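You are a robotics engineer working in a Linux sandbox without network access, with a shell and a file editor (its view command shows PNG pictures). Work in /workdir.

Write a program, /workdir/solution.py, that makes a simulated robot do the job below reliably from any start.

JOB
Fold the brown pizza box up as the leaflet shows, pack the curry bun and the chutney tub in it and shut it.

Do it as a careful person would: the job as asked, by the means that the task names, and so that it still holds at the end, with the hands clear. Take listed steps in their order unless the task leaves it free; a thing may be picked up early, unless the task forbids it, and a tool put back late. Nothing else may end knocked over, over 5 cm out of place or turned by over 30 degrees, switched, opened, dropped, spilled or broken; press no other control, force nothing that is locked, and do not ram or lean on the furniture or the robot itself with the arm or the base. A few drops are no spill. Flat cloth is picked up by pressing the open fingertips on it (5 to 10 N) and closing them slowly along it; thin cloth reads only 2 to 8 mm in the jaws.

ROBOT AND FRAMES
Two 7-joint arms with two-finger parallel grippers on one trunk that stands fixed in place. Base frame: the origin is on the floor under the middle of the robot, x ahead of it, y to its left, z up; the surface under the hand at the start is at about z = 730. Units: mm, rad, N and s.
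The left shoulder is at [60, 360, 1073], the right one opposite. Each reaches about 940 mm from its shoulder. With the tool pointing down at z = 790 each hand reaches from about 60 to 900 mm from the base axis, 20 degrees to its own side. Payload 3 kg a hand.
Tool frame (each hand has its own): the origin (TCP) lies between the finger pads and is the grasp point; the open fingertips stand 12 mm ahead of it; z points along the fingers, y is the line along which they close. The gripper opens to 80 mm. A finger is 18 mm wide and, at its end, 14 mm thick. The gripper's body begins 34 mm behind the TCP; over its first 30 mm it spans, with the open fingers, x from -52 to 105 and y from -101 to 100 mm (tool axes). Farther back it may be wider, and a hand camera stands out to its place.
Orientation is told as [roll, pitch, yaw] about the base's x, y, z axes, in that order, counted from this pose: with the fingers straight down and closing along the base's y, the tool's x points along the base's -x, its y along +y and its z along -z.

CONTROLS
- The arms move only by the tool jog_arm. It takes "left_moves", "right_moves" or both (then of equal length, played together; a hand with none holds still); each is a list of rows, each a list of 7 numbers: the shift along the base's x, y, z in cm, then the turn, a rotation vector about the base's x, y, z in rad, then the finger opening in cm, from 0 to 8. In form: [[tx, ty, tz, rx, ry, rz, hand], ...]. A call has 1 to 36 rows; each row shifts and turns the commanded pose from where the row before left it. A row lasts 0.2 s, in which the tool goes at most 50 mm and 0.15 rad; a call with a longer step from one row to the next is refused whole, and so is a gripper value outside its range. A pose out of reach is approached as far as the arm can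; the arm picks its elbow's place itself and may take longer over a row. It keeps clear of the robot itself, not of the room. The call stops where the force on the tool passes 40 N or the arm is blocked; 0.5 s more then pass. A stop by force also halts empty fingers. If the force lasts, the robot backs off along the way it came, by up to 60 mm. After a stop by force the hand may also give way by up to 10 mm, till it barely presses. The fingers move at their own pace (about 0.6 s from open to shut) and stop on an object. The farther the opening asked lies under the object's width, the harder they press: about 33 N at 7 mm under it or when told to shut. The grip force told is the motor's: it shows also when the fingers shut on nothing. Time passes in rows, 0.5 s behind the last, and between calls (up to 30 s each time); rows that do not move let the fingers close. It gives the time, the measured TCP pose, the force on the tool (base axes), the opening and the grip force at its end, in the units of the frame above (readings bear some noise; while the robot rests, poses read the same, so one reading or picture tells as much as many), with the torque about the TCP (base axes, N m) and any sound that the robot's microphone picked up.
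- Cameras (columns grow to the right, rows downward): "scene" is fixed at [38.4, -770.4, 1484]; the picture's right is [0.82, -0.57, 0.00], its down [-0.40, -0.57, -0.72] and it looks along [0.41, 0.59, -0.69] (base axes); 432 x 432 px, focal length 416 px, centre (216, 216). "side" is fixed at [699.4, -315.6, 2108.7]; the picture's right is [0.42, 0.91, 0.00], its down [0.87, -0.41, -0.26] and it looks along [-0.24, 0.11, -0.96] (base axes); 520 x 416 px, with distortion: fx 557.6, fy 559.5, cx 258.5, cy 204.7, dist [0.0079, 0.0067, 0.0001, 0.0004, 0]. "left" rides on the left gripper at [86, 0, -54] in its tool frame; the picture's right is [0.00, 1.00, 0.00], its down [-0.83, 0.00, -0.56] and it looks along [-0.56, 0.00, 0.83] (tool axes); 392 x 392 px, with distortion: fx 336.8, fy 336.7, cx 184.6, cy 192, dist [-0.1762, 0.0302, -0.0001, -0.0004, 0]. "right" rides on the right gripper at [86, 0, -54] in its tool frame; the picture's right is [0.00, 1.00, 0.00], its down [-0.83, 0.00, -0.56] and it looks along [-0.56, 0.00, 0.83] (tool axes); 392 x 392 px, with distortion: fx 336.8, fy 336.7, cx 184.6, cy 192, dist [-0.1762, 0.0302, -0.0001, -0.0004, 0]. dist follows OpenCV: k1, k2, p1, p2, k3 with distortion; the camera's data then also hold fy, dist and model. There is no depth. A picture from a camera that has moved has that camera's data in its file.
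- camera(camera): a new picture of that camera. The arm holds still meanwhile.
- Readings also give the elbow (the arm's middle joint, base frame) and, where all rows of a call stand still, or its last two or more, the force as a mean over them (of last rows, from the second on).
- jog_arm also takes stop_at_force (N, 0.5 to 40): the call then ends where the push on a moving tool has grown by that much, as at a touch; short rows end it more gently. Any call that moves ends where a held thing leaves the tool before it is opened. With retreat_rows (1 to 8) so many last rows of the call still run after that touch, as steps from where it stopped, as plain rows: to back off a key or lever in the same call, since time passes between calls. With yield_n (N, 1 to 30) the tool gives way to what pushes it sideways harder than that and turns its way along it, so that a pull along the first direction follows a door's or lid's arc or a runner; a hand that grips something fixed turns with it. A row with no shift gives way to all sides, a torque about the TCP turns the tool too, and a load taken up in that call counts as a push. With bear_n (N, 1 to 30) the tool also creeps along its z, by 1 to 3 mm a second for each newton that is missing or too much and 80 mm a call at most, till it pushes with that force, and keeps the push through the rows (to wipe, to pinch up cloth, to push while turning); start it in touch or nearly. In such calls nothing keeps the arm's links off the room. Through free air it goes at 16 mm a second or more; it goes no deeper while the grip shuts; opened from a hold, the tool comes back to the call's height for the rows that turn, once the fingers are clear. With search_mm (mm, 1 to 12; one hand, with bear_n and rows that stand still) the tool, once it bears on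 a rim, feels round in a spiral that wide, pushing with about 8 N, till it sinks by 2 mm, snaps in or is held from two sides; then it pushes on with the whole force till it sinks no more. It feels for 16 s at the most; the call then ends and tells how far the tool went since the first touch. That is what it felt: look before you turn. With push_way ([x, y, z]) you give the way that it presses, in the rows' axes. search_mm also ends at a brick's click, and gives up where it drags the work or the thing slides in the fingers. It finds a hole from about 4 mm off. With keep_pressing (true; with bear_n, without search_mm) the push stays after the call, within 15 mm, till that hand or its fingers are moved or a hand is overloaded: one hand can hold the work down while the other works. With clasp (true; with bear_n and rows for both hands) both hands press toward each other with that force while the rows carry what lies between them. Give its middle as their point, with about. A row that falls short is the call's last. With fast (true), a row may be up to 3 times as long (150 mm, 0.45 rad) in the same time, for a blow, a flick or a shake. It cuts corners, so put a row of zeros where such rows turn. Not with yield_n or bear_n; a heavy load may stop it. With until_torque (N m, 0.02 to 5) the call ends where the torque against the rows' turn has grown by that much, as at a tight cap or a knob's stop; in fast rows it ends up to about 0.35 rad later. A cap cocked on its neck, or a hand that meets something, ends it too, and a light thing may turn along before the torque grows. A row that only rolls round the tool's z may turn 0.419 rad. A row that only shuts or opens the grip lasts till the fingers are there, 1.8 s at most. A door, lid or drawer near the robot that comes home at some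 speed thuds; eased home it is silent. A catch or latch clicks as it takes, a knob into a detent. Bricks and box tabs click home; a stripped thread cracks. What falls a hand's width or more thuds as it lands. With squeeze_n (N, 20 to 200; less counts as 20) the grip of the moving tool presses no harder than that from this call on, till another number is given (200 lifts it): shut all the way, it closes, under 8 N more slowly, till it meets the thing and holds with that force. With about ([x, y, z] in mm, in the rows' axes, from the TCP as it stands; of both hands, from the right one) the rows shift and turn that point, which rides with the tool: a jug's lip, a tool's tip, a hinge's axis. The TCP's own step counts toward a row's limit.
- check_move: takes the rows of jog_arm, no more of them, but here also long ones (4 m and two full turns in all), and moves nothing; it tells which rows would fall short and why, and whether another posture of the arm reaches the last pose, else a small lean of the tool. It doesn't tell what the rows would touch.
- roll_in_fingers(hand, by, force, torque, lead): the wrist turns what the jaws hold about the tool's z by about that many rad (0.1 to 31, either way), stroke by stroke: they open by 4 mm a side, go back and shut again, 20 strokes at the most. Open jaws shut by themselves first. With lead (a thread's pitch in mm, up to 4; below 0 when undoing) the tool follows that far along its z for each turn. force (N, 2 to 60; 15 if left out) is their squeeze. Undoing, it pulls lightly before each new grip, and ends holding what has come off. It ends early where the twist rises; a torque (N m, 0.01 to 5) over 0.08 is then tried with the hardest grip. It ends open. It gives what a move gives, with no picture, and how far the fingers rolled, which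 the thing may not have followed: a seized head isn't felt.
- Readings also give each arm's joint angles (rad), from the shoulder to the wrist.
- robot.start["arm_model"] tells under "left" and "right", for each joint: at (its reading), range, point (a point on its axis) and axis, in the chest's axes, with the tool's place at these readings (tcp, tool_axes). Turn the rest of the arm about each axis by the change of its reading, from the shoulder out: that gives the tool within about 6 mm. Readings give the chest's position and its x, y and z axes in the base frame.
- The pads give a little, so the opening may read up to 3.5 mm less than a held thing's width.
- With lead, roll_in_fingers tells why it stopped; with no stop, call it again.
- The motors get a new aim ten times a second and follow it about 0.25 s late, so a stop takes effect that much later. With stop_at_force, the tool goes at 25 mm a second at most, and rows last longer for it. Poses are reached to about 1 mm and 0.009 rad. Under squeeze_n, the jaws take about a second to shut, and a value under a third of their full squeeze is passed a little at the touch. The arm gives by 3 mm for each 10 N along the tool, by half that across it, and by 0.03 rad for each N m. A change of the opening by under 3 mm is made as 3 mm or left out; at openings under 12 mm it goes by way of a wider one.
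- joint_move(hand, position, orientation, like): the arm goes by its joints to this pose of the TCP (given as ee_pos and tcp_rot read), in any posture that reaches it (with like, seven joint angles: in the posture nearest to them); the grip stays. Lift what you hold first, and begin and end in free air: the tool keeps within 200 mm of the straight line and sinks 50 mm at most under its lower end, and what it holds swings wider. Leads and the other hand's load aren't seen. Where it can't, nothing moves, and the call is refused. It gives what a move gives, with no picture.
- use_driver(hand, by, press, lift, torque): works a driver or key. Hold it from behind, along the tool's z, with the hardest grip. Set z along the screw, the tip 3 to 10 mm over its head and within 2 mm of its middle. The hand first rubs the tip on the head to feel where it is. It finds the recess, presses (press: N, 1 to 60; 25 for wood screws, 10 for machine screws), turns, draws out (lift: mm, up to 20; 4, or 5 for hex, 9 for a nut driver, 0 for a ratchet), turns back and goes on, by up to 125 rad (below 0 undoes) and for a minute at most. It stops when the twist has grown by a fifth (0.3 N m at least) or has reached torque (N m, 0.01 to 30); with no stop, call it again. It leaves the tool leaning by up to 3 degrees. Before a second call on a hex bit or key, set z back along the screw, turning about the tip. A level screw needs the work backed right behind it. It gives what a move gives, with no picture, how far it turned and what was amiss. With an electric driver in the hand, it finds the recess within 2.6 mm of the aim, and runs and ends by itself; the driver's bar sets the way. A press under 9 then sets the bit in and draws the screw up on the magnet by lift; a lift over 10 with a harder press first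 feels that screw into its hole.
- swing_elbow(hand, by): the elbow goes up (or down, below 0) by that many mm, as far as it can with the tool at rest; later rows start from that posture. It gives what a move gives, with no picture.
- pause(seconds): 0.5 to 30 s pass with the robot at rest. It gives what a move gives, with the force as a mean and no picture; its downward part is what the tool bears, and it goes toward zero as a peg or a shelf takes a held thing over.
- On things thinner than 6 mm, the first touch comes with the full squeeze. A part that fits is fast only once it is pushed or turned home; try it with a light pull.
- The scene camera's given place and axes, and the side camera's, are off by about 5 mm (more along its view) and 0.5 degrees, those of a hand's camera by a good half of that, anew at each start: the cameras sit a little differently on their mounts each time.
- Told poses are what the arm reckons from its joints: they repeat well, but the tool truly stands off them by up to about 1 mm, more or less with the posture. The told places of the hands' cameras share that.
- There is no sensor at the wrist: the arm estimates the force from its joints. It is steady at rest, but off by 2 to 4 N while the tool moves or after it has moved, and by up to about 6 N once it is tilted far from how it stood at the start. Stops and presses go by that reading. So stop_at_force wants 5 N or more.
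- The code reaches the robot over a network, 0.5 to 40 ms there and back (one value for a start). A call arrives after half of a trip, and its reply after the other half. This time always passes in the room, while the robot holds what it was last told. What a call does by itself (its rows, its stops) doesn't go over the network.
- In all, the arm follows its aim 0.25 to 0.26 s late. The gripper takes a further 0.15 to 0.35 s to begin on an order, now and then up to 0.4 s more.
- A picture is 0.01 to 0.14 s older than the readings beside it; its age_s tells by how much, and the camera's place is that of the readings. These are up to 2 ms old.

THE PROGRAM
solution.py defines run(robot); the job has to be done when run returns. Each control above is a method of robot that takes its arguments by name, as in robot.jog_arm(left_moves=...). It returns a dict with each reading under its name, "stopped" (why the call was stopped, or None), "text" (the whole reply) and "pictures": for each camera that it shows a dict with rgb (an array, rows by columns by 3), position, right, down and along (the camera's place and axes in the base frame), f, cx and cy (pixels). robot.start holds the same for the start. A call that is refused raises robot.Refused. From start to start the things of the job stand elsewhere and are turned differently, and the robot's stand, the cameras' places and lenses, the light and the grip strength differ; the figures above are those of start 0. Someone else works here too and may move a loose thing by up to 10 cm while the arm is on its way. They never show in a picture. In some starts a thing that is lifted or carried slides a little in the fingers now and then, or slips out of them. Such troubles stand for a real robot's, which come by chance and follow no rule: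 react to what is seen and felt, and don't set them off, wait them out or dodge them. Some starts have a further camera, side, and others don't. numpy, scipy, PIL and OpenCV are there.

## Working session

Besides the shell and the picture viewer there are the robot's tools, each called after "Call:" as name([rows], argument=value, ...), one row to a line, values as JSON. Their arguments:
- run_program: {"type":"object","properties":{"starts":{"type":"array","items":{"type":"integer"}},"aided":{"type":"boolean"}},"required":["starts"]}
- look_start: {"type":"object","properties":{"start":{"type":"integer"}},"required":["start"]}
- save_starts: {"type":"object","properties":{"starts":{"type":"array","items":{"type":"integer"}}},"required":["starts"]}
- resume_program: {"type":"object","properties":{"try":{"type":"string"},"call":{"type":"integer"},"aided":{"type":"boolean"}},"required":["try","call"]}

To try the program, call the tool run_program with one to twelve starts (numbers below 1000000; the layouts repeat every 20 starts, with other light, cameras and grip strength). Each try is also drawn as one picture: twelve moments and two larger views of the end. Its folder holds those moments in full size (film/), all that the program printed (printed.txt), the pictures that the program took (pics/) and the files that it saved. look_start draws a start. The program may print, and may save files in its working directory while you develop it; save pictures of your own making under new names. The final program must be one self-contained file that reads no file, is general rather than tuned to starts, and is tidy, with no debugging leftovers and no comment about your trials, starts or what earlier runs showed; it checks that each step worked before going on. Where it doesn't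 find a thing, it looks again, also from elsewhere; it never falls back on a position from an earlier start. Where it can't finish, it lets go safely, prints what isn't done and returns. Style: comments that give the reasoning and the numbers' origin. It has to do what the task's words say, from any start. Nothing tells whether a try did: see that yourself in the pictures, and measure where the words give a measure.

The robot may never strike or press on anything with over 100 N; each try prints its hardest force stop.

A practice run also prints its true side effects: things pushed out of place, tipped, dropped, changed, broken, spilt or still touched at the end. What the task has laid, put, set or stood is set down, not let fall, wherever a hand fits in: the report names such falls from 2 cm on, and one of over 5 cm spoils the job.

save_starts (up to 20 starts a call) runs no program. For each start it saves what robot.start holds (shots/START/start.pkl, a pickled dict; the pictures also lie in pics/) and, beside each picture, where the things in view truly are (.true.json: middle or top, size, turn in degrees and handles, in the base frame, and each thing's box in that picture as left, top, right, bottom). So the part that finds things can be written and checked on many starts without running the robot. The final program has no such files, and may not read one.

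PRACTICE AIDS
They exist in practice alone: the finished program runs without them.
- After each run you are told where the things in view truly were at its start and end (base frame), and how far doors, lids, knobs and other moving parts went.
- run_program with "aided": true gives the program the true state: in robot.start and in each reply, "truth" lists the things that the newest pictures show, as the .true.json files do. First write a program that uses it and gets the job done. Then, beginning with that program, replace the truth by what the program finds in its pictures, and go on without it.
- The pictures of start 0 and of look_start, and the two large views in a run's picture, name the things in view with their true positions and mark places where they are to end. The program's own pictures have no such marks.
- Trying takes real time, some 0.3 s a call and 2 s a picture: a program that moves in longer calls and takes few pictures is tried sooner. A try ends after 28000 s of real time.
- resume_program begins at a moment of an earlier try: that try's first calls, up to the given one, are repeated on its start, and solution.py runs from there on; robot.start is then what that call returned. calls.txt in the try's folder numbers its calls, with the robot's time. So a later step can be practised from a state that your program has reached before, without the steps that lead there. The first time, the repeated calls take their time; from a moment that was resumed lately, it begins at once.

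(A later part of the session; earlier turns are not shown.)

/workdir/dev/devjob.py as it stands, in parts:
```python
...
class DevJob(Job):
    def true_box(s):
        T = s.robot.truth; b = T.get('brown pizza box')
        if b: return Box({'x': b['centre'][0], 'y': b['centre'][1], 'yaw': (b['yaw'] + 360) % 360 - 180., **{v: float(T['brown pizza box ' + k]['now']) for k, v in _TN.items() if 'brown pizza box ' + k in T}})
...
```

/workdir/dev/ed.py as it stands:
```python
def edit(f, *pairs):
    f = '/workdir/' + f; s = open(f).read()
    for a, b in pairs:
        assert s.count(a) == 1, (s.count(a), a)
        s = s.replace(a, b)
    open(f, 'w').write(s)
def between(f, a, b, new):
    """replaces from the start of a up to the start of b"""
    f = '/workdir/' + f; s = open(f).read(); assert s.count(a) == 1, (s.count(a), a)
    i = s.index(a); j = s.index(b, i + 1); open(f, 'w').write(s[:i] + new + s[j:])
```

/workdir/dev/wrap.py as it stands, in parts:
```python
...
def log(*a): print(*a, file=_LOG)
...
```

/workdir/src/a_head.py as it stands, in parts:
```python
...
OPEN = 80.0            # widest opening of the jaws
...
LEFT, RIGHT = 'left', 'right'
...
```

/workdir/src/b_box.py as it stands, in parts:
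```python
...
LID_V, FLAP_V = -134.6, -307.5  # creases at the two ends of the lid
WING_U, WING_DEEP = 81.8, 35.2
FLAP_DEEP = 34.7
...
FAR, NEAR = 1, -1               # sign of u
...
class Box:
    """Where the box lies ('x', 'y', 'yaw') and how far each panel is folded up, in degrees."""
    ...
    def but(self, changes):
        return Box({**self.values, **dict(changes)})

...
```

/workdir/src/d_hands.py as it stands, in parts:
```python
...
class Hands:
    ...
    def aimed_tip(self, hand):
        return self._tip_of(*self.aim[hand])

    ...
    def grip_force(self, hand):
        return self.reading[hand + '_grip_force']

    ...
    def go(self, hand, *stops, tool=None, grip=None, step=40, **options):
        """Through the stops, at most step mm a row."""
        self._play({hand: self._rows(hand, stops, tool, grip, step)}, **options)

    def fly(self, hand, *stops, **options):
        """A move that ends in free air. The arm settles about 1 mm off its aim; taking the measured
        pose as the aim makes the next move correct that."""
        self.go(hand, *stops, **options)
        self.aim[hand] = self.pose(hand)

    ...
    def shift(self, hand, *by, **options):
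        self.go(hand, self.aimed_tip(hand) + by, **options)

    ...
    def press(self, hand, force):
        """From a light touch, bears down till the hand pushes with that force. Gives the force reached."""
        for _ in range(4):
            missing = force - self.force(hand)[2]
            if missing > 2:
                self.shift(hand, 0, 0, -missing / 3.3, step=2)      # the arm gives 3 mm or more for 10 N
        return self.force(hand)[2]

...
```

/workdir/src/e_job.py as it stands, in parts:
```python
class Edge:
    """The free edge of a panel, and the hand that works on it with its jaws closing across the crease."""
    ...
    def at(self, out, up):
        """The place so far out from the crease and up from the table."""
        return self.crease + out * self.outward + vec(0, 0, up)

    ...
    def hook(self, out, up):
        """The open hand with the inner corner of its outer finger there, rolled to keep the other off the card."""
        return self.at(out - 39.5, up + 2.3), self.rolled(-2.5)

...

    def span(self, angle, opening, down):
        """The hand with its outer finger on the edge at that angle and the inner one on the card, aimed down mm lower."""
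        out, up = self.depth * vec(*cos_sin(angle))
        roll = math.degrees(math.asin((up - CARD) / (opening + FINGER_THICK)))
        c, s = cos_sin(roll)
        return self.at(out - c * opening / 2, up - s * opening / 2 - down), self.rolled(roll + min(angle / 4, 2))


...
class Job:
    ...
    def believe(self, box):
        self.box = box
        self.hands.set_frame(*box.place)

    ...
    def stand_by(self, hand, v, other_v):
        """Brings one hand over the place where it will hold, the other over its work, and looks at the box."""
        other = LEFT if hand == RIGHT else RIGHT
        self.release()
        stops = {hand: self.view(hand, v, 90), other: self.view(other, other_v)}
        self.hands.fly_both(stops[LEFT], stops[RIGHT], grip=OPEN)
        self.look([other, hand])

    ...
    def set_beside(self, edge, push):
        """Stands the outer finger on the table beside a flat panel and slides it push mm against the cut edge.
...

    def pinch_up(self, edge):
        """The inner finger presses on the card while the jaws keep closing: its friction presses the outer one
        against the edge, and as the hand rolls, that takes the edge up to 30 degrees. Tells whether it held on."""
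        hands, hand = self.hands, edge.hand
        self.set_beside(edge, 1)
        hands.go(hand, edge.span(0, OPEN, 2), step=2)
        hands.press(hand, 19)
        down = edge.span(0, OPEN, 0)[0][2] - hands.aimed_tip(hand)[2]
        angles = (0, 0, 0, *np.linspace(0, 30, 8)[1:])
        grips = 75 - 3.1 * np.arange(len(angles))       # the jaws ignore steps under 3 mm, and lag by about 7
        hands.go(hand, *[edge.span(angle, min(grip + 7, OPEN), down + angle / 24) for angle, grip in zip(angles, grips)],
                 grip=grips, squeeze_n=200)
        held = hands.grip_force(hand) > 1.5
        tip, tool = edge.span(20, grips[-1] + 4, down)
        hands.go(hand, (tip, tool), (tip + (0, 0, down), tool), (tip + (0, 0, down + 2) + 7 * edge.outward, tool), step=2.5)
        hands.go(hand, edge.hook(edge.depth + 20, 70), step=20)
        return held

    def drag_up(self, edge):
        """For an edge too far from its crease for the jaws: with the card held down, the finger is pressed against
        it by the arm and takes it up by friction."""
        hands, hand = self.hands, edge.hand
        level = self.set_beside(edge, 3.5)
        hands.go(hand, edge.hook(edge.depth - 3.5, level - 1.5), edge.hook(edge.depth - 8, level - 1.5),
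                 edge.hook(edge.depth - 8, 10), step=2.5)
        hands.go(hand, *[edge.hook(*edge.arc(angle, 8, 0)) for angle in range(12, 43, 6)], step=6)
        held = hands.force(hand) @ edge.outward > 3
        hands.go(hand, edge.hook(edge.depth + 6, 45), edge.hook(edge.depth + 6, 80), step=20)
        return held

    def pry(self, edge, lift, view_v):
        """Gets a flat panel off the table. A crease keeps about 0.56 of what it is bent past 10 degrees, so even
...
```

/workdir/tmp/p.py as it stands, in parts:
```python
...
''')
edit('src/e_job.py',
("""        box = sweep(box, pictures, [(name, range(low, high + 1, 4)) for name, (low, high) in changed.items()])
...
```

```bash
cd /workdir; cat dev/ed.py; cat > tmp/e1.py <<'EOF'
import sys; sys.path.insert(0,'dev')
from ed import *
between('src/e_job.py', "    def pinch_up(self, edge):", "    def drag_up(self, edge):", '''    def pinch_up(self, edge):
        """The inner finger presses on the card while the jaws keep closing: its friction presses the outer one
        against the edge, and as the hand rolls, that takes the edge up to 30 degrees. Tells whether it held on."""
        hands, hand = self.hands, edge.hand
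        self.set_beside(edge, 1)
        hands.go(hand, edge.span(0, OPEN, 2), step=2)
        hands.press(hand, 19)
        down = edge.span(0, OPEN, 0)[0][2] - hands.aimed_tip(hand)[2]
        angles = (0, 0, *np.linspace(0, 30, 8)[1:])
        grips = 69.8 - 3.1 * np.arange(len(angles))     # the jaws ignore steps under 3 mm, and lag by about 7
        try:
            hands.go(hand, *[edge.span(0, 77, down)] * 3, grip=73, squeeze_n=200)       # they begin late, so first
            hands.go(hand, *[edge.span(angle, grip + 7, down + angle / 24) for angle, grip in zip(angles, grips)], grip=grips)
            held = hands.grip_force(hand) > 1.5
        except Failed:      # a slip stops the call
            held = False
        if held:
            tip, tool = edge.span(20, grips[-1] + 4, down)
            hands.go(hand, (tip, tool), (tip + (0, 0, down), tool), (tip + (0, 0, down + 2) + 7 * edge.outward, tool), step=2.5)
        else:
            hands.shift(hand, 0, 0, down + 6, step=6)
        hands.go(hand, edge.hook(edge.depth + 20, 70), step=20)
        return held

''')
EOF
python3 tmp/e1.py
cat > tmp/extra.py <<'EOF'
def _steps(self):
    def one(edge, holder, hv, vv):
        self.stand_by(holder, hv, vv)
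        self.pry(edge, self.pinch_up, vv)
    return [('set the back ears', None),
      ('far', lambda: one(Edge(('wing', FAR), RIGHT, (WING_U, -278), (1, 0), WING_DEEP), LEFT, -150, -330)),
      ('flap', lambda: one(Edge('flap', RIGHT, (0, FLAP_V), (0, -1), FLAP_DEEP), LEFT, -100, -350)),
      ('near', lambda: one(Edge(('wing', NEAR), LEFT, (-WING_U, -187), (-1, 0), WING_DEEP), RIGHT, -313, -120))]
Job.steps = _steps
EOF
./mk trust=0 run=062_start13 after=set_the_back extra=tmp/extra.py
```

```text
def edit(f, *pairs):
    f = '/workdir/' + f; s = open(f).read()
    for a, b in pairs:
        assert s.count(a) == 1, (s.count(a), a)
        s = s.replace(a, b)
    open(f, 'w').write(s)
def between(f, a, b, new):
    """replaces from the start of a up to the start of b"""
    f = '/workdir/' + f; s = open(f).read(); assert s.count(a) == 1, (s.count(a), a)
    i = s.index(a); j = s.index(b, i + 1); open(f, 'w').write(s[:i] + new + s[j:])
resume 062_start13 call 184
```

Call:
resume_program(try="062_start13", call=184, aided=true)

```text
start 13: the program ran to its end; ended at 457 s after 83 calls; force stops 1, the hardest at 40 N; side effects: none; picture: runs/074_start13/film.png
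truly, at the start (base frame, mm): brown pizza box middle [510.0, -41.0, 731.0], turned 143.0 degrees; curry bun middle [637.0, 252.0, 757.0], turned -70.0 degrees; brown pizza box inside top [509.0, -42.0, 733.0], turned 143.0 degrees; chutney tub middle [533.0, 215.0, 756.0], turned -70.0 degrees; brown pizza box left side middle [596.0, -106.0, 731.0], turned to 0.0 degrees (shut 90.0, open 0.0); brown pizza box left back ear middle [527.0, -196.0, 731.0], turned to 0.0 degrees (shut 90.0, open 0.0); pizza box leaflet middle [807.0, -156.0, 863.0], turned -87.0 degrees; brown pizza box left front ear middle [666.0, -15.0, 731.0], turned to -0.0 degrees (shut 90.0, open 0.0); brown pizza box back wall middle [441.0, -131.0, 731.0], turned to -0.0 degrees (shut 90.0, open 0.0); serving board middle [599.0, 238.0, 736.0], turned -70.0 degrees; brown pizza box front wall middle [579.0, 49.0, 731.0], turned to -0.0 degrees (shut 90.0, open 0.0); brown pizza box wall top middle [594.0, 69.0, 731.0], turned to -0.0 degrees (shut 90.0, open 0.0); brown pizza box right side middle [424.0, 25.0, 731.0], turned to 0.0 degrees (shut 90.0, open 0.0); brown pizza box inner wall middle [609.0, 88.0, 731.0], turned to 0.0 degrees (shut 90.0, open 0.0); brown pizza box left lid wing middle [452.0, -279.0, 731.0], turned to 0.0 degrees (shut 90.0, open 0.0); brown pizza box right back ear middle [356.0, -65.0, 731.0], turned to 0.0 degrees (shut 90.0, open 0.0)
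truly, at the end (base frame, mm): brown pizza box middle [457.0, -115.0, 732.0], turned -178.0 degrees; curry bun middle [637.0, 252.0, 757.0], turned -70.0 degrees; brown pizza box inside top [457.0, -117.0, 733.0], turned -178.0 degrees; chutney tub middle [533.0, 215.0, 756.0], turned -70.0 degrees; brown pizza box lid flap middle [470.0, -439.0, 734.0], turned to 9.0 degrees (shut 90.0, open 0.0); brown pizza box lid middle [466.0, -336.0, 731.0], turned to 0.0 degrees (shut 90.0, open 0.0); brown pizza box right lid wing middle [368.0, -343.0, 735.0], turned to 11.7 degrees (shut 90.0, open 0.0); brown pizza box left lid wing middle [564.0, -335.0, 734.0], turned to 9.2 degrees (shut 90.0, open 0.0); brown pizza box right back ear middle [390.0, -203.0, 759.0], turned to 97.3 degrees (shut 90.0, open 0.0); brown pizza box left back ear middle [529.0, -198.0, 759.0], turned to 96.4 degrees (shut 90.0, open 0.0); brown pizza box back wall middle [462.0, -228.0, 732.0], turned to -0.0 degrees (shut 90.0, open 0.0); brown pizza box right side middle [364.0, -119.0, 752.0], turned to 71.7 degrees (shut 90.0, open 0.0); brown pizza box left side middle [550.0, -111.0, 752.0], turned to 74.2 degrees (shut 90.0, open 0.0); brown pizza box inner wall middle [453.0, -11.0, 780.0], turned to 55.3 degrees (shut 90.0, open 0.0); brown pizza box right front ear middle [385.0, -22.0, 760.0], turned to 74.7 degrees (shut 90.0, open 0.0); brown pizza box left front ear middle [521.0, -16.0, 759.0], turned to 71.8 degrees (shut 90.0, open 0.0)
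truly, parts that move: brown pizza box left side turns from 90 (shut) to 0 (open) degrees: 0 at the start, 0 to 86.7 on the way, 74.2 at the end; brown pizza box left back ear turns from 90 (shut) to 0 (open) degrees: 0 at the start, 0 to 96.8 on the way, 96.4 at the end; brown pizza box left front ear turns from 90 (shut) to 0 (open) degrees: -0 at the start, -0 to 73.7 on the way, 71.8 at the end; brown pizza box back wall turns from 90 (shut) to 0 (open) degrees: -0 at the start, -0.2 to -0 on the way, -0 at the end; brown pizza box front wall turns from 90 (shut) to 0 (open) degrees: -0 at the start, -0 to 87.8 on the way, 47 at the end; brown pizza box wall top turns from 90 (shut) to 0 (open) degrees: -0 at the start, -0 to 63.3 on the way, 47.3 at the end; brown pizza box right side turns from 90 (shut) to 0 (open) degrees: 0 at the start, 0 to 86.7 on the way, 71.7 at the end; brown pizza box inner wall turns from 90 (shut) to 0 (open) degrees: 0 at the start, 0 to 89.3 on the way, 55.3 at the end
The box is folded, packed and shut.
```

```bash
cd /workdir; ./lg 074 'pinch_up|fit|==|!!|set_beside' 150 | sed 's/ Lfe.*iw 98.5.//'
```

```text
== far t=350 elbows [array([ 339.,  277., 1221.]), array([ 163., -612., 1254.])]
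    fit 0.92 0.5s err(-1.9 0.1 -0.2)
[189] set_beside R(84.8 -277.1 10.2) F(-1 1 1)
[190] set_beside R(84.0 -278.5 1.9) F(-3 -1 5)
[191] set_beside R(76.9 -278.9 2.6) F(-1 2 1)
[192] pinch_up R(77.4 -278.8 1.6) F(-2 1 5)
[195] pinch_up R(79.3 -278.7 1.2) F(-2 -3 18)
[196] pinch_up R(85.0 -277.6 10.2) F(-6 1 15) g45.6/1.0N box<458 -117 732 1/0>
[197] pinch_up R(86.7 -278.8 16.9) F(0 1 -1) box<460 -118 732 1/0>
[198] pinch_up R(98.1 -278.1 72.9) F(-1 1 -0)
    fit 0.99 0.3s err(-2.0 0.6 0.8) Lw 4/2
[201] set_beside R(84.1 -277.7 9.9) F(-0 -1 -0)
[202] set_beside R(84.3 -278.0 1.7) F(-1 1 8)
[203] set_beside R(76.7 -278.4 2.2) F(2 0 1)
[204] pinch_up R(77.5 -278.4 1.5) F(-2 -0 7)
[207] pinch_up R(77.9 -278.8 1.7) F(-0 0 -1) STOP stopped in row 3 (right hand): the force on the tool passed its limit at 40 N (the readings are from
[208] pinch_up R(78.4 -279.2 13.7) F(-1 -0 -1)
[209] pinch_up R(97.4 -278.5 72.1) F(-0 1 -0)
    fit 0.99 0.2s err(-1.4 0.2 0.3) Lw 3/1
[212] set_beside R(84.4 -278.2 10.2) F(-1 -1 -1)
[213] set_beside R(83.3 -277.7 2.0) F(-4 -1 2)
[214] set_beside R(76.4 -278.5 2.6) F(0 1 0)
[215] pinch_up R(76.9 -278.6 1.6) F(-2 -1 7)
[219] pinch_up R(78.4 -278.8 1.6) F(-5 -1 19) g73.4/1.8N
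[220] pinch_up R(86.5 -278.4 10.3) F(-4 -2 17) g49.3/14.2N Lw=28
[221] pinch_up R(97.1 -278.3 11.1) F(-1 1 -1) Lw=9
[222] pinch_up R(96.1 -278.0 73.4) F(-2 0 -1)
    fit 0.99 0.3s err(-2.4 -0.2 0.2) Lw 10/9
== flap t=398 elbows [array([ 298.,  152., 1155.]), array([  46., -634., 1251.])]
    fit 0.94 0.5s err(-1.4 -0.3 0.2)
[228] set_beside R(-0.1 -308.8 9.4) F(-0 -1 -0)
[229] set_beside R(-0.4 -309.2 2.0) F(-1 -0 5)
[230] set_beside R(0.2 -302.0 3.5) F(-0 -1 -1)
[231] pinch_up R(0.3 -302.0 1.8) F(-1 -1 5)
[233] pinch_up R(0.4 -303.3 1.5) F(-2 -0 18) g73.4/1.2N box<459 -115 732 1/0>
[234] pinch_up R(0.8 -310.2 10.1) F(-2 3 14) g49.0/10.9N fl=28 box<459 -113 732 1/0>
[235] pinch_up R(0.0 -323.3 11.2) F(-0 1 0) fl=9 box<459 -116 732 1/0>
[236] pinch_up R(-0.2 -322.9 72.8) F(-2 1 -2)
    fit 0.99 0.3s err(-1.3 -0.3 0.4) fl 8/9
== near t=419 elbows [array([ 317.,  204., 1201.]), array([  40., -631., 1255.])]
    fit 0.92 0.5s err(-2.8 0.8 0.5)
[242] set_beside L(-83.9 -186.7 10.3) F(0 0 -2)
[243] set_beside L(-84.0 -187.4 2.6) F(-1 2 1)
[244] set_beside L(-77.1 -186.5 3.1) F(-1 -0 -2)
[245] pinch_up L(-76.9 -187.0 2.3) F(-1 2 4)
[249] pinch_up L(-77.5 -187.9 2.0) F(-1 5 16) g74.1/3.9N
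[250] pinch_up L(-83.7 -188.9 10.4) F(3 -2 13) Rw=4
[251] pinch_up L(-87.1 -186.4 16.3) F(-0 0 -2)
[252] pinch_up L(-97.9 -187.1 72.4) F(-2 -1 -2)
    fit 0.92 0.3s err(-2.6 1.9 0.4) Rw 6/4
[255] set_beside L(-83.6 -187.1 10.1) F(-1 1 -1)
[256] set_beside L(-83.5 -186.9 2.6) F(-1 3 5)
[257] set_beside L(-76.8 -186.3 3.1) F(-1 1 -2)
[258] pinch_up L(-76.9 -186.3 2.4) F(-1 3 3)
[262] pinch_up L(-77.6 -188.2 2.2) F(-1 5 18) g73.8/3.3N
[263] pinch_up L(-85.4 -189.3 10.6) F(-2 3 17) g49.0/11.4N Rw=31 box<458 -116 732 3/0>
[264] pinch_up L(-97.3 -186.9 11.1) F(1 1 -2) Rw=12
[265] pinch_up L(-97.6 -186.0 72.4) F(1 1 -2)
    fit 0.89 0.3s err(-3.3 1.9 0.7) Rw 13/12
```

```bash
cd /workdir; cat > tmp/e1.py <<'EOF'
import sys; sys.path.insert(0,'dev')
from ed import *
between('src/e_job.py', "    def pinch_up(self, edge):", "    def drag_up(self, edge):", '''    def pinch_up(self, edge):
        """The inner finger presses on the card while the jaws keep closing and the hand creeps inward: the card's
        friction on finger and table then presses the outer finger against the edge, and as the hand rolls, that
        takes the edge up to 30 degrees. Tells whether it held on."""
        hands, hand = self.hands, edge.hand
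        self.set_beside(edge, 1)
        hands.go(hand, edge.span(0, OPEN, 2), step=2)
        hands.press(hand, 19)
        down = edge.span(0, OPEN, 0)[0][2] - hands.aimed_tip(hand)[2]
        angles = (0, 0, 0, 0, *np.linspace(0, 30, 8)[1:])
        rows = np.arange(len(angles))
        grips = 76.5 - 3.1 * rows       # the jaws ignore steps under 3 mm, and lag by about 7
        try:
            hands.go(hand, *[edge.span(angle, min(grip + 7, OPEN), down + angle / 24, 0.8 * row + 1)
                             for angle, grip, row in zip(angles, grips, rows)], grip=grips, squeeze_n=200)
            held = hands.grip_force(hand) > 1.5
        except Failed:      # a slip may stop the call
            held = False
        if held:
            tip, tool = edge.span(20, grips[-1] + 4, down, 0.8 * rows[-1])
            hands.go(hand, (tip, tool), (tip + (0, 0, down), tool), (tip + (0, 0, down + 2) + 7 * edge.outward, tool), step=2.5)
        else:
            hands.shift(hand, 0, 0, down + 6, step=6)
        hands.go(hand, edge.hook(edge.depth + 20, 70), step=20)
        return held

''')
edit('src/e_job.py', ("def span(self, angle, opening, down):", "def span(self, angle, opening, down, inward=0):"),
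 ("aimed down mm lower.", "aimed down and inward of there."),
 ("return self.at(out - c * opening / 2, up", "return self.at(out - c * opening / 2 - inward, up"))
EOF
python3 tmp/e1.py
./mk trust=0 run=062_start13 after=set_the_back extra=tmp/extra.py
```

```text
resume 062_start13 call 184
```

Call:
resume_program(try="062_start13", call=184, aided=true)

```text
start 13: the program ran to its end; ended at 443 s after 67 calls; force stops 1, the hardest at 40 N; side effects: none; picture: runs/075_start13/film.png
truly, at the start (base frame, mm): brown pizza box middle [510.0, -41.0, 731.0], turned 143.0 degrees; curry bun middle [637.0, 252.0, 757.0], turned -70.0 degrees; brown pizza box inside top [509.0, -42.0, 733.0], turned 143.0 degrees; chutney tub middle [533.0, 215.0, 756.0], turned -70.0 degrees; brown pizza box left side middle [596.0, -106.0, 731.0], turned to 0.0 degrees (shut 90.0, open 0.0); brown pizza box left back ear middle [527.0, -196.0, 731.0], turned to 0.0 degrees (shut 90.0, open 0.0); pizza box leaflet middle [807.0, -156.0, 863.0], turned -87.0 degrees; brown pizza box left front ear middle [666.0, -15.0, 731.0], turned to -0.0 degrees (shut 90.0, open 0.0); brown pizza box back wall middle [441.0, -131.0, 731.0], turned to -0.0 degrees (shut 90.0, open 0.0); serving board middle [599.0, 238.0, 736.0], turned -70.0 degrees; brown pizza box front wall middle [579.0, 49.0, 731.0], turned to -0.0 degrees (shut 90.0, open 0.0); brown pizza box wall top middle [594.0, 69.0, 731.0], turned to -0.0 degrees (shut 90.0, open 0.0); brown pizza box right side middle [424.0, 25.0, 731.0], turned to 0.0 degrees (shut 90.0, open 0.0); brown pizza box inner wall middle [609.0, 88.0, 731.0], turned to 0.0 degrees (shut 90.0, open 0.0); brown pizza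 box left lid wing middle [452.0, -279.0, 731.0], turned to 0.0 degrees (shut 90.0, open 0.0); brown pizza box right back ear middle [356.0, -65.0, 731.0], turned to 0.0 degrees (shut 90.0, open 0.0)
truly, at the end (base frame, mm): brown pizza box middle [460.0, -102.0, 732.0], turned -175.0 degrees; curry bun middle [637.0, 252.0, 757.0], turned -70.0 degrees; brown pizza box inside top [460.0, -103.0, 733.0], turned -175.0 degrees; chutney tub middle [533.0, 215.0, 756.0], turned -70.0 degrees; brown pizza box lid flap middle [489.0, -425.0, 734.0], turned to 9.0 degrees (shut 90.0, open 0.0); brown pizza box lid middle [480.0, -322.0, 731.0], turned to 0.0 degrees (shut 90.0, open 0.0); brown pizza box right lid wing middle [383.0, -334.0, 736.0], turned to 15.2 degrees (shut 90.0, open 0.0); brown pizza box right back ear middle [398.0, -193.0, 759.0], turned to 97.3 degrees (shut 90.0, open 0.0); brown pizza box left back ear middle [536.0, -180.0, 759.0], turned to 96.3 degrees (shut 90.0, open 0.0); brown pizza box back wall middle [470.0, -214.0, 732.0], turned to -0.0 degrees (shut 90.0, open 0.0); brown pizza box left lid wing middle [578.0, -316.0, 732.0], turned to 0.9 degrees (shut 90.0, open 0.0); brown pizza box right side middle [367.0, -110.0, 752.0], turned to 71.6 degrees (shut 90.0, open 0.0); brown pizza box left side middle [552.0, -93.0, 752.0], turned to 74.1 degrees (shut 90.0, open 0.0); brown pizza box inner wall middle [450.0, 2.0, 780.0], turned to 55.3 degrees (shut 90.0, open 0.0); brown pizza box right front ear middle [383.0, -13.0, 760.0], turned to 74.6 degrees (shut 90.0, open 0.0); brown pizza box left front ear middle [518.0, 1.0, 759.0], turned to 71.7 degrees (shut 90.0, open 0.0)
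truly, parts that move: brown pizza box left side turns from 90 (shut) to 0 (open) degrees: 0 at the start, 0 to 86.7 on the way, 74.1 at the end; brown pizza box left back ear turns from 90 (shut) to 0 (open) degrees: 0 at the start, 0 to 96.8 on the way, 96.3 at the end; brown pizza box left front ear turns from 90 (shut) to 0 (open) degrees: -0 at the start, -0 to 73.7 on the way, 71.7 at the end; brown pizza box back wall turns from 90 (shut) to 0 (open) degrees: -0 at the start, -0.2 to -0 on the way, -0 at the end; brown pizza box front wall turns from 90 (shut) to 0 (open) degrees: -0 at the start, -0 to 87.8 on the way, 47 at the end; brown pizza box wall top turns from 90 (shut) to 0 (open) degrees: -0 at the start, -0 to 63.3 on the way, 47.2 at the end; brown pizza box right side turns from 90 (shut) to 0 (open) degrees: 0 at the start, 0 to 86.7 on the way, 71.6 at the end; brown pizza box inner wall turns from 90 (shut) to 0 (open) degrees: 0 at the start, 0 to 89.3 on the way, 55.3 at the end
The box is folded, packed and shut.
```

```bash
cd /workdir; ./lg 075 'pinch_up|fit|==|!!' 150 | sed 's/ Lfe.*iw 98.5.//'
```

```text
== far t=350 elbows [array([ 339.,  277., 1221.]), array([ 163., -612., 1254.])]
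    fit 0.92 0.5s err(-1.9 0.1 -0.2)
[192] pinch_up R(77.2 -278.5 1.6) F(-3 -1 6)
[196] pinch_up R(78.4 -277.9 1.8) F(-3 -0 3) box<448 -118 732 1/0> STOP stopped in row 5 (right hand): the force on the tool passed its limit at 40 N 
[197] pinch_up R(78.9 -278.6 14.3) F(0 -1 -2)
[198] pinch_up R(97.5 -278.7 72.3) F(1 -1 1)
    fit 0.83 0.3s err(-2.4 0.4 0.5) Lw 37/1
== flap t=368 elbows [array([ 299.,  153., 1155.]), array([  40., -646., 1230.])]
    fit 0.77 0.4s err(-2.0 0.7 0.5) Lw 42/1
[207] pinch_up R(0.0 -302.0 1.6) F(-1 -3 8)
[209] pinch_up R(1.4 -303.5 10.7) F(-3 -4 17) g49.3/11.4N fl=27 box<447 -107 732 1/0>
[210] pinch_up R(0.0 -315.1 10.6) F(-0 1 1) fl=9 box<446 -110 732 0/0>
[211] pinch_up R(0.5 -322.5 72.9) F(-2 -0 -2)
    fit 0.76 0.3s err(-2.2 0.7 0.8) Lw 43/1 fl 7/9
== near t=388 elbows [array([ 314.,  205., 1206.]), array([  19., -642., 1232.])]
    fit 0.82 0.5s err(-2.2 1.4 0.7) Lw 45/1
[220] pinch_up L(-76.6 -187.1 1.9) F(-1 0 3)
[224] pinch_up L(-76.7 -189.2 9.9) F(-3 2 18) Rw=4 box<453 -109 732 3/0>
[225] pinch_up L(-77.8 -186.3 16.6) F(0 1 -1) box<453 -107 732 2/0>
[226] pinch_up L(-97.4 -186.8 72.4) F(0 -1 -2)
    fit 0.83 0.3s err(-2.5 1.1 1.0) Lw 49/1 Rw 3/4
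[232] pinch_up L(-76.7 -187.1 2.2) F(-2 5 6)
[236] pinch_up L(-76.9 -190.1 10.3) F(-2 -1 12) Rw=9 box<461 -106 732 4/0>
[237] pinch_up L(-77.4 -186.7 15.6) F(1 1 -3) box<461 -104 732 4/0>
[238] pinch_up L(-97.1 -186.5 71.2) F(1 1 -2)
    fit 0.84 0.3s err(-3.3 1.2 0.6) Lw 50/1 Rw 6/9
[244] pinch_up L(-77.1 -187.5 2.3) F(-2 3 6)
[247] pinch_up L(-77.1 -189.8 11.1) F(-5 2 16) g49.6/11.7N Rw=39 box<464 -104 732 6/0>
[248] pinch_up L(-89.1 -187.0 9.9) F(0 1 0) Rw=15 box<460 -102 732 5/0>
[249] pinch_up L(-97.3 -186.3 71.8) F(-1 2 -2)
    fit 0.81 0.3s err(-2.8 1.3 0.5) Lw 46/1 Rw 14/15
```

```bash
cd /workdir; cat > tmp/extra.py <<'EOF'
def _rep(self, edge, key, press=19, close=3.1, n0=3, n1=2, drift=0, bias=0, push=1, lag=7, top=9):
    hands, hand = self.hands, edge.hand
    T = self.true_box(); self.believe(self.box.but(zip(Box.PLACE, T.place)))
    def span(a, o, d, i=0):
        tip, tool = edge.span(a, o, d, i)
        r = cv2.Rodrigues(np.cross(edge.outward, (0, 0, 1)) * math.radians(bias))[0]
        return tip, r @ tool
    global log
    real = log; log = lambda *a: None
    res = ''
    try:
        hands.fly(hand, edge.hook(edge.depth + 7, 8), grip=OPEN, step=30)
        hands.go(hand, edge.hook(edge.depth + 6, 0.3), edge.hook(edge.depth - push, 0.3), span(0, OPEN, 2), step=2.5)
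        f = hands.press(hand, press)
        down = edge.span(0, OPEN, 0)[0][2] - hands.aimed_tip(hand)[2]
        angles = (0,) * n0 + tuple(np.linspace(0, top, n1 + 1)[1:])
        rows = np.arange(len(angles)); grips = 76.5 - close * rows
        try:
            hands.go(hand, *[span(a, min(g + lag * close / 3.1, OPEN), down + a / 24, drift * r) for a, g, r in zip(angles, grips, rows)], grip=grips, squeeze_n=200)
            res = '%.1f/%.0fN' % (self.true_box()[edge.panel], hands.grip_force(hand))
        except Failed as e: res = 'STOP'
        hands.shift(hand, 0, 0, down + 8, step=6)
        res += '>%.0f' % self.true_box()[edge.panel]
    finally: log = real
    return res
def _study(self):
    edge = Edge(('wing', FAR), RIGHT, (WING_U, -278), (1, 0), WING_DEEP)
    self.stand_by(LEFT, -150, -330)
    for kw in VARIANTS:
        log(kw, [_rep(self, edge, None, **kw) for _ in range(4)], self.box.place)
Job.steps = lambda self: [('set the back ears', None), ('study', lambda: _study(self))]
VARIANTS = [{}, dict(press=13), dict(close=5), dict(close=5, press=13), dict(n1=1), dict(n1=4), dict(bias=0.7), dict(bias=-1), dict(drift=0.8), dict(drift=-0.5), dict(push=4), dict(n0=5)]
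EOF
./mk trust=0 tries=1 run=062_start13 after=set_the_back extra=tmp/extra.py
```

```text
resume 062_start13 call 184
```

Call:
resume_program(try="062_start13", call=184, aided=true)

```text
start 13: the program ran to its end; ended at 561 s after 153 calls; force stops 2, the hardest at 40 N; side effects: none; picture: runs/076_start13/film.png
truly, at the start (base frame, mm): brown pizza box middle [510.0, -41.0, 731.0], turned 143.0 degrees; curry bun middle [637.0, 252.0, 757.0], turned -70.0 degrees; brown pizza box inside top [509.0, -42.0, 733.0], turned 143.0 degrees; chutney tub middle [533.0, 215.0, 756.0], turned -70.0 degrees; brown pizza box left side middle [596.0, -106.0, 731.0], turned to 0.0 degrees (shut 90.0, open 0.0); brown pizza box left back ear middle [527.0, -196.0, 731.0], turned to 0.0 degrees (shut 90.0, open 0.0); pizza box leaflet middle [807.0, -156.0, 863.0], turned -87.0 degrees; brown pizza box left front ear middle [666.0, -15.0, 731.0], turned to -0.0 degrees (shut 90.0, open 0.0); brown pizza box back wall middle [441.0, -131.0, 731.0], turned to -0.0 degrees (shut 90.0, open 0.0); serving board middle [599.0, 238.0, 736.0], turned -70.0 degrees; brown pizza box front wall middle [579.0, 49.0, 731.0], turned to -0.0 degrees (shut 90.0, open 0.0); brown pizza box wall top middle [594.0, 69.0, 731.0], turned to -0.0 degrees (shut 90.0, open 0.0); brown pizza box right side middle [424.0, 25.0, 731.0], turned to 0.0 degrees (shut 90.0, open 0.0); brown pizza box inner wall middle [609.0, 88.0, 731.0], turned to 0.0 degrees (shut 90.0, open 0.0); brown pizza box left lid wing middle [452.0, -279.0, 731.0], turned to 0.0 degrees (shut 90.0, open 0.0); brown pizza box right back ear middle [356.0, -65.0, 731.0], turned to 0.0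 degrees (shut 90.0, open 0.0)
truly, at the end (base frame, mm): brown pizza box middle [433.0, -90.0, 732.0], turned 166.0 degrees; curry bun middle [637.0, 252.0, 757.0], turned -70.0 degrees; brown pizza box inside top [432.0, -92.0, 733.0], turned 166.0 degrees; chutney tub middle [533.0, 215.0, 756.0], turned -70.0 degrees; brown pizza box left lid wing middle [474.0, -332.0, 732.0], turned to 1.4 degrees (shut 90.0, open 0.0); brown pizza box lid flap middle [353.0, -405.0, 732.0], turned to 0.9 degrees (shut 90.0, open 0.0); brown pizza box lid middle [379.0, -305.0, 731.0], turned to 0.2 degrees (shut 90.0, open 0.0); brown pizza box left back ear middle [479.0, -190.0, 759.0], turned to 96.2 degrees (shut 90.0, open 0.0); brown pizza box back wall middle [405.0, -200.0, 732.0], turned to -0.2 degrees (shut 90.0, open 0.0); brown pizza box right back ear middle [344.0, -156.0, 760.0], turned to 96.9 degrees (shut 90.0, open 0.0); brown pizza box right lid wing middle [282.0, -284.0, 732.0], turned to 0.9 degrees (shut 90.0, open 0.0); brown pizza box left side middle [523.0, -113.0, 752.0], turned to 73.5 degrees (shut 90.0, open 0.0); brown pizza box right side middle [342.0, -68.0, 752.0], turned to 71.4 degrees (shut 90.0, open 0.0); brown pizza box inner wall middle [458.0, 11.0, 780.0], turned to 55.1 degrees (shut 90.0, open 0.0); brown pizza box wall top middle [463.0, 28.0, 765.0], turned to 47.0 degrees (shut 90.0, open 0.0); pizza box leaflet middle [807.0, -156.0, 863.0], turned -87.0 degrees
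truly, parts that move: brown pizza box left side turns from 90 (shut) to 0 (open) degrees: 0 at the start, 0 to 86.7 on the way, 73.5 at the end; brown pizza box left back ear turns from 90 (shut) to 0 (open) degrees: 0 at the start, 0 to 96.8 on the way, 96.2 at the end; brown pizza box left front ear turns from 90 (shut) to 0 (open) degrees: -0 at the start, -0 to 73.6 on the way, 71.1 at the end; brown pizza box back wall turns from 90 (shut) to 0 (open) degrees: -0 at the start, -0.7 to -0 on the way, -0.2 at the end; brown pizza box front wall turns from 90 (shut) to 0 (open) degrees: -0 at the start, -0 to 87.8 on the way, 44.7 at the end; brown pizza box wall top turns from 90 (shut) to 0 (open) degrees: -0 at the start, -0 to 63.3 on the way, 47 at the end; brown pizza box right side turns from 90 (shut) to 0 (open) degrees: 0 at the start, 0 to 86.7 on the way, 71.4 at the end; brown pizza box inner wall turns from 90 (shut) to 0 (open) degrees: 0 at the start, 0 to 89.3 on the way, 55.1 at the end
Could not study: right hand out of reach, approached as far as the arm can: row 1 (row 1: the arm would meet the other arm; short by 6.0 mm and 0.0 rad)
The left hand could not draw back: left hand out of reach, approached as far as the arm can: row 1 (row 1: the arm would meet the other arm; short by 5.0 mm and 0.0 rad)
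The right hand could not draw back: right hand out of reach, approached as far as the arm can: row 1 (row 1: the arm would meet the other arm; short by 4.0 mm and 0.0 rad)
Not done: study
```

```bash
cd /workdir; ./lg 076 . 200 | sed 's/ Lfe.*iw 98.5.//'
```

```text
== study t=350 elbows [array([ 339.,  277., 1221.]), array([ 163., -612., 1254.])]
[185] release L(0.3 54.3 70.0) F(0 1 -2) Ls=75 Rs=73 fw=47 wt=48 iw=56 box<451 -119 731 2/0>
[186] fly_both L(1.3 -149.1 90.7) F(-1 -1 -1) R(0.2 -330.3 170.2) F(-1 0 2)
    fit 0.93 0.4s err(-2.4 0.8 -0.0)
{} ['8.3/11N>-0', '8.5/11N>-0', '8.1/13N>-0', '8.6/11N>-0'] [ 449. -118.    1.]
{'press': 13} ['1.6/2N>2', '1.3/2N>1', '1.0/1N>1', '1.6/1N>2'] [ 448. -114.   -1.]
{'close': 5} ['1.6/3N>2', '1.6/2N>2', '1.4/3N>1', '1.4/2N>1'] [ 444. -108.   -5.]
{'close': 5, 'press': 13} ['1.5/2N>2', '1.5/2N>2', '1.2/2N>1', '1.5/1N>2'] [ 440. -100.   -9.]
{'n1': 1} ['1.5/2N>2', '9.5/9N>0', '8.0/11N>-0', '0.6/1N>1'] [439. -97. -10.]
{'n1': 4} ['STOP>0', 'STOP>1', '8.7/12N>-0', '8.1/12N>0'] [437. -94. -12.]
!! study Failed('right hand out of reach, approached as far as the arm can: row 1 (row 1: the arm would meet the other arm; short by 6.0 mm and 0.0 rad)')
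[334] let_go L(64.7 -181.5 89.2) F(1 1 -2) R(83.2 -277.7 1.8) F(9 -1 15) g67.7/8.4N
[335] let_go L(63.6 -182.2 104.4) F(0 1 -2) R(83.2 -277.6 1.8) F(8 -1 15) g67.7/8.8N SHORT row 1 (row 1: the arm would meet the other arm; short by 5.0 mm and 0.0 rad)
[336] let_go R(83.1 -277.8 2.2) F(1 -0 -1)
[337] let_go R(81.9 -278.2 9.0) F(1 -0 -0) SHORT row 1 (row 1: the arm would meet the other arm; short by 4.0 mm and 0.0 rad)
real time 330 s
```

```bash
cd /workdir; sed -i 's/self.stand_by(LEFT, -150, -330)/self.stand_by(LEFT, 0, -330)/; s/^VARIANTS = .*/VARIANTS = [dict(push=3.5), dict(press=23), dict(press=23, push=3.5), dict(press=23, drift=-0.4), dict(press=23, bias=0.7), dict(press=26), dict(press=23, n1=3), dict(press=23, n0=2), dict(press=23, push=-1), dict(bias=0.7), dict(drift=-0.4)]/' tmp/extra.py
./mk trust=0 tries=1 run=062_start13 after=set_the_back extra=tmp/extra.py
```

```text
resume 062_start13 call 184
```

Call:
resume_program(try="062_start13", call=184, aided=true)

```text
start 13: the program ran to its end; ended at 698 s after 251 calls; force stops 7, the hardest at 40 N; side effects: none; picture: runs/077_start13/film.png
truly, at the start (base frame, mm): brown pizza box middle [510.0, -41.0, 731.0], turned 143.0 degrees; curry bun middle [637.0, 252.0, 757.0], turned -70.0 degrees; brown pizza box inside top [509.0, -42.0, 733.0], turned 143.0 degrees; chutney tub middle [533.0, 215.0, 756.0], turned -70.0 degrees; brown pizza box left side middle [596.0, -106.0, 731.0], turned to 0.0 degrees (shut 90.0, open 0.0); brown pizza box left back ear middle [527.0, -196.0, 731.0], turned to 0.0 degrees (shut 90.0, open 0.0); pizza box leaflet middle [807.0, -156.0, 863.0], turned -87.0 degrees; brown pizza box left front ear middle [666.0, -15.0, 731.0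], turned to -0.0 degrees (shut 90.0, open 0.0); brown pizza box back wall middle [441.0, -131.0, 731.0], turned to -0.0 degrees (shut 90.0, open 0.0); serving board middle [599.0, 238.0, 736.0], turned -70.0 degrees; brown pizza box front wall middle [579.0, 49.0, 731.0], turned to -0.0 degrees (shut 90.0, open 0.0); brown pizza box wall top middle [594.0, 69.0, 731.0], turned to -0.0 degrees (shut 90.0, open 0.0); brown pizza box right side middle [424.0, 25.0, 731.0], turned to 0.0 degrees (shut 90.0, open 0.0); brown pizza box inner wall middle [609.0, 88.0, 731.0], turned to 0.0 degrees (shut 90.0, open 0.0); brown pizza box left lid wing middle [452.0, -279.0, 731.0], turned to 0.0 degrees (shut 90.0, open 0.0); brown pizza box right back ear middle [356.0, -65.0, 731.0], turned to 0.0 degrees (shut 90.0, open 0.0)
truly, at the end (base frame, mm): brown pizza box middle [416.0, -90.0, 731.0], turned 159.0 degrees; curry bun middle [637.0, 252.0, 757.0], turned -70.0 degrees; brown pizza box inside top [416.0, -91.0, 733.0], turned 159.0 degrees; chutney tub middle [533.0, 215.0, 756.0], turned -70.0 degrees; brown pizza box left lid wing middle [429.0, -334.0, 732.0], turned to 0.8 degrees (shut 90.0, open 0.0); brown pizza box left side middle [503.0, -122.0, 752.0], turned to 73.5 degrees (shut 90.0, open 0.0); brown pizza box left back ear middle [451.0, -194.0, 759.0], turned to 96.2 degrees (shut 90.0, open 0.0); brown pizza box lid flap middle [301.0, -394.0, 732.0], turned to 1.4 degrees (shut 90.0, open 0.0); brown pizza box lid middle [338.0, -297.0, 731.0], turned to -0.0 degrees (shut 90.0, open 0.0); brown pizza box back wall middle [376.0, -196.0, 731.0], turned to 0.0 degrees (shut 90.0, open 0.0); brown pizza box inner wall middle [453.0, 8.0, 780.0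], turned to 55.1 degrees (shut 90.0, open 0.0); brown pizza box right back ear middle [320.0, -145.0, 760.0], turned to 96.9 degrees (shut 90.0, open 0.0); brown pizza box right side middle [329.0, -57.0, 752.0], turned to 71.2 degrees (shut 90.0, open 0.0); brown pizza box front wall middle [454.0, 10.0, 747.0], turned to 44.5 degrees (shut 90.0, open 0.0); brown pizza box wall top middle [459.0, 25.0, 765.0], turned to 46.9 degrees (shut 90.0, open 0.0); brown pizza box right front ear middle [386.0, 24.0, 760.0], turned to 74.2 degrees (shut 90.0, open 0.0)
truly, parts that move: brown pizza box left side turns from 90 (shut) to 0 (open) degrees: 0 at the start, 0 to 86.7 on the way, 73.5 at the end; brown pizza box left back ear turns from 90 (shut) to 0 (open) degrees: 0 at the start, 0 to 96.8 on the way, 96.2 at the end; brown pizza box left front ear turns from 90 (shut) to 0 (open) degrees: -0 at the start, -0 to 73.7 on the way, 71.1 at the end; brown pizza box back wall turns from 90 (shut) to 0 (open) degrees: -0 at the start, -0.5 to -0 on the way, 0 at the end; brown pizza box front wall turns from 90 (shut) to 0 (open) degrees: -0 at the start, -0 to 87.8 on the way, 44.5 at the end; brown pizza box wall top turns from 90 (shut) to 0 (open) degrees: -0 at the start, -0 to 63.3 on the way, 46.9 at the end; brown pizza box right side turns from 90 (shut) to 0 (open) degrees: 0 at the start, 0 to 86.7 on the way, 71.2 at the end; brown pizza box inner wall turns from 90 (shut) to 0 (open) degrees: 0 at the start, 0 to 89.3 on the way, 55.1 at the end
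The box is folded, packed and shut.
```

```bash
cd /workdir; ./lg 077 . 200 | sed 's/ Lfe.*iw 98.5.//'
```

```text
== study t=350 elbows [array([ 339.,  277., 1221.]), array([ 163., -612., 1254.])]
[185] release L(0.2 54.0 70.2) F(-0 1 -2) Ls=75 Rs=73 fw=47 wt=48 iw=56 box<451 -119 731 2/0>
[186] fly_both L(0.2 0.2 89.9) F(-0 -1 -0) R(-0.3 -330.2 169.8) F(-1 0 1)
    fit 0.87 0.4s err(-1.7 -0.4 -0.3)
{'push': 3.5} ['8.4/11N>0', '7.2/6N>0', 'STOP>1', '0.7/2N>1'] [ 448. -116.   -1.]
{'press': 23} ['8.8/12N>-0', '7.7/14N>-0', '7.7/11N>-0', '8.0/15N>0'] [ 448. -114.   -3.]
{'press': 23, 'push': 3.5} ['8.2/17N>0', '8.6/16N>-0', '8.1/14N>0', '7.5/14N>-0'] [ 441. -110.   -5.]
{'press': 23, 'drift': -0.4} ['1.0/3N>1', 'STOP>1', '8.8/12N>-0', '8.0/17N>-0'] [ 443. -109.   -7.]
{'press': 23, 'bias': 0.7} ['1.8/2N>2', '10.3/18N>0', 'STOP>1', '10.0/17N>-1'] [ 438. -106.   -9.]
{'press': 26} ['8.1/16N>-0', '7.2/7N>0', '7.4/19N>-0', '7.4/17N>-0'] [ 433. -104.  -10.]
{'press': 23, 'n1': 3} ['STOP>1', '8.4/14N>-0', '8.3/18N>-0', '8.2/14N>-0'] [ 428. -100.  -12.]
{'press': 23, 'n0': 2} ['1.4/0N>1', '0.9/1N>1', '8.5/12N>-0', 'STOP>0'] [425. -98. -14.]
{'press': 23, 'push': -1} ['8.5/18N>0', '7.6/14N>-0', '8.5/17N>-0', 'STOP>0'] [419. -94. -16.]
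{'bias': 0.7} ['9.0/8N>1', '10.6/11N>1', '1.4/1N>1', '10.8/14N>1'] [418. -93. -18.]
{'drift': -0.4} ['8.4/13N>1', '8.4/12N>1', '8.8/11N>1', 'STOP>1'] [417. -90. -20.]
real time 538 s
```

```bash
cd /workdir; cat > tmp/e1.py <<'EOF'
import sys; sys.path.insert(0,'dev')
from ed import *
between('src/e_job.py', "    def pinch_up(self, edge):", "    def drag_up(self, edge):", '''    def pinch_up(self, edge):
        """The inner finger presses on the card while the jaws keep closing: its friction presses the outer one
        against the edge, and as the hand rolls, that takes the edge up to 30 degrees. Tells whether it held on."""
        hands, hand = self.hands, edge.hand
        self.set_beside(edge, 2)
        hands.go(hand, edge.span(0, OPEN, 2), step=2)
        hands.press(hand, 24)       # gives about 14 N on the edge, where the crease needs 5 to 7 N of friction
        down = edge.span(0, OPEN, 0)[0][2] - hands.aimed_tip(hand)[2]
        angles = (0, 0, 0, *np.linspace(0, 30, 8)[1:])
        grips = 76.5 - 3.1 * np.arange(len(angles))     # the jaws ignore steps under 3 mm, and lag by about 7
        try:
            hands.go(hand, *[edge.span(angle, min(grip + 7, OPEN), down + angle / 24)
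                             for angle, grip in zip(angles, grips)], grip=grips, squeeze_n=200)
            held = hands.grip_force(hand) > 3
        except Failed:      # a slip may stop the call
            held = False
        if held:
            tip, tool = edge.span(20, grips[-1] + 4, down)
            hands.go(hand, (tip, tool), (tip + (0, 0, down), tool), (tip + (0, 0, down + 2) + 7 * edge.outward, tool), step=2.5)
        else:
            hands.shift(hand, 0, 0, down + 6, step=6)
        hands.go(hand, edge.hook(edge.depth + 20, 70), step=20)
        return held

''')
edit('src/e_job.py', ("def span(self, angle, opening, down, inward=0):", "def span(self, angle, opening, down):"),
 ("aimed down and inward of there.", "aimed down mm lower."),
 ("return self.at(out - c * opening / 2 - inward, up", "return self.at(out - c * opening / 2, up"))
EOF
python3 tmp/e1.py; ls dev tmp | head -80; sed -n 1,60p dev/refit.py 2>/dev/null
```

```text
dev:
b0.py
b1.py
b2.py
devjob.py
e1.py
e2.py
e3.py
e4.py
ed.py
lib0.py
lib1.py
lib2.py
mk.py
off.py
p1.py
vis.py
wrap.py
x1.py
x2.py
x3.py

tmp:
a.png
b.png
bitebase.py
e1.py
extra.py
lockbase.py
log.txt
mos.py
p.py
r.py
r020.png
r022.png
reach.py
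reach2.py
s0.png
scenes0.png
scenes1.png
src_bak1
t1.py
t2.py
t3.py
t4.py
t5.py
t6.py
t7.py
t8.py
tab.py
top.py
```

```bash
cd /workdir; cat dev/off.py; cat tmp/t8.py; ls runs/*/fits.pkl
```

```text
"""offline helpers: load the pictures of a run as Picture objects"""
import sys, pickle, glob, os
os.chdir('/workdir')
for f in ('a_head','b_box','c_sight','c_things'): exec(open(f'src/{f}.py').read())
from PIL import Image
np.set_printoptions(precision=2, suppress=True, linewidth=200)
TN = {'left side':('side',1),'right side':('side',-1),'left front ear':('ear',1,1),'right front ear':('ear',-1,1),'left back ear':('ear',1,-1),'right back ear':('ear',-1,-1),'front wall':'front wall','wall top':'wall top','inner wall':'inner wall','back wall':'back wall','lid':'lid','left lid wing':('wing',1),'right lid wing':('wing',-1),'lid flap':'flap'}
def load(run):
    S = pickle.load(open(glob.glob(f'runs/{run}*')[0] + '/shots.pkl', 'rb')); cams = {LEFT: Camera(), RIGHT: Camera()}; T = {}
    for d in S:
        if d['cam'] not in cams: continue
        d['pic']['rgb'] = cv2.imdecode(np.frombuffer(d['pic']['rgb'], np.uint8), 1); r = d['reading']
        hands = [(vec(*r[h + '_ee_pos']), Rotation.from_euler('xyz', r[h + '_tcp_rot']).as_matrix() @ DOWN, hand_blocks(r[h + '_opening'], h == d['cam'])) for h in cams]
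        d['P'] = Picture(cams[d['cam']], d['pic'], hands)
        T = {**T, **{t['name']: t for t in d['truth'] or []}}; d['T'] = T
        if 'brown pizza box' in T:
            b = T['brown pizza box']
            d['box'] = Box({'x': b['centre'][0], 'y': b['centre'][1], 'yaw': (b['yaw'] + 360) % 360 - 180., **{v: T['brown pizza box ' + k]['now'] for k, v in TN.items() if 'brown pizza box ' + k in T}})
    return [d for d in S if 'P' in d], cams
def draw(box, P, k=2, reach=3):
    im = cv2.resize(np.clip(P.rgb, 0, 255).astype(np.uint8), None, fx=k, fy=k, interpolation=cv2.INTER_CUBIC)
    o = Outline(box, P, reach); q = P.project(o.points(box)); m = np.zeros(len(q)); m[o.found] = o.misses(box)
    for p, f, e in zip(q, o.found, m): cv2.circle(im, tuple(int(v) for v in (p + .5) * k), 1, (0, 160, 0) if f and abs(e) < 1 else (0, 0, 255) if f else (255, 0, 0), -1)
    return im
def sheet(ims, cols=3, name='tmp/a.png'):
    h, w = ims[0].shape[:2]; W = np.zeros((h * ((len(ims) + cols - 1) // cols), w * cols, 3), np.uint8)
    for i, im in enumerate(ims): W[i // cols * h:i // cols * h + h, i % cols * w:i % cols * w + w] = im
    Image.fromarray(W).save(name)
def fits(run):
    """each fit of a run: its pictures (with the cameras as they were), the box believed before, the truth"""
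    S, cams = load(run); F = pickle.load(open(glob.glob(f'runs/{run}*')[0] + '/fits.pkl', 'rb'))
    for f in F:
        G = [d for d in S if d['n'] <= f['n']][-f['count']:]; f['G'] = G; f['P'] = []
        for d in G:
            c = Camera(); c.gains, c.offset = f['cams'][d['cam']]; f['P'].append(Picture(c, d['pic'], d['P'].hands))
        f['true'] = G[-1].get('box'); f['box'] = Box(f['box']); f['run'] = run
    return F
def tint(box, P, k=1.4):
    im = draw(box, P, k); m = cv2.resize(card_coloured(P.rgb).astype(np.uint8), im.shape[1::-1], interpolation=cv2.INTER_NEAREST)
    cv2.drawContours(im, cv2.findContours(m, cv2.RETR_LIST, cv2.CHAIN_APPROX_NONE)[0], -1, (255, 0, 255), 1); return im
import pickle, sys, math
for run, lo, hi in (('062_start13', 163, 200), ('062_start1', 141, 175), ('057_start4', 145, 150)):
    S = pickle.load(open(f'runs/{run}/shots.pkl', 'rb'))
    for d in S:
        if lo <= d['n'] <= hi and d['truth']:
            T = {t['name']: t for t in d['truth']}
            try: a = [T['brown pizza box ' + k]['now'] for k in ('front wall', 'wall top', 'inner wall')]
            except KeyError: continue
            c = [math.radians(sum(a[:i+1])) for i in range(3)]
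            v = 91.6 + sum(L * math.cos(x) for L, x in zip((43.1, 6.9, 44.3), c)); w = 1.5 + sum(L * math.sin(x) for L, x in zip((43.1, 6.9, 44.3), c))
            print(run, d['n'], a, 'tab v %.2f w %.2f' % (v, w))
print([t for t in d['truth'] if 'inner' in t['name']])
runs/057_start0/fits.pkl
runs/057_start4/fits.pkl
runs/058_start4/fits.pkl
runs/059_start4/fits.pkl
runs/060_start4/fits.pkl
runs/061_start4/fits.pkl
runs/062_start1/fits.pkl
runs/062_start10/fits.pkl
runs/062_start13/fits.pkl
runs/062_start6/fits.pkl
runs/063_start13/fits.pkl
runs/064_start13/fits.pkl
runs/065_start13/fits.pkl
runs/066_start13/fits.pkl
runs/067_start13/fits.pkl
runs/068_start13/fits.pkl
runs/069_start13/fits.pkl
runs/070_start13/fits.pkl
runs/071_start13/fits.pkl
runs/072_start13/fits.pkl
runs/073_start13/fits.pkl
runs/074_start13/fits.pkl
runs/075_start13/fits.pkl
runs/076_start13/fits.pkl
runs/077_start13/fits.pkl
```

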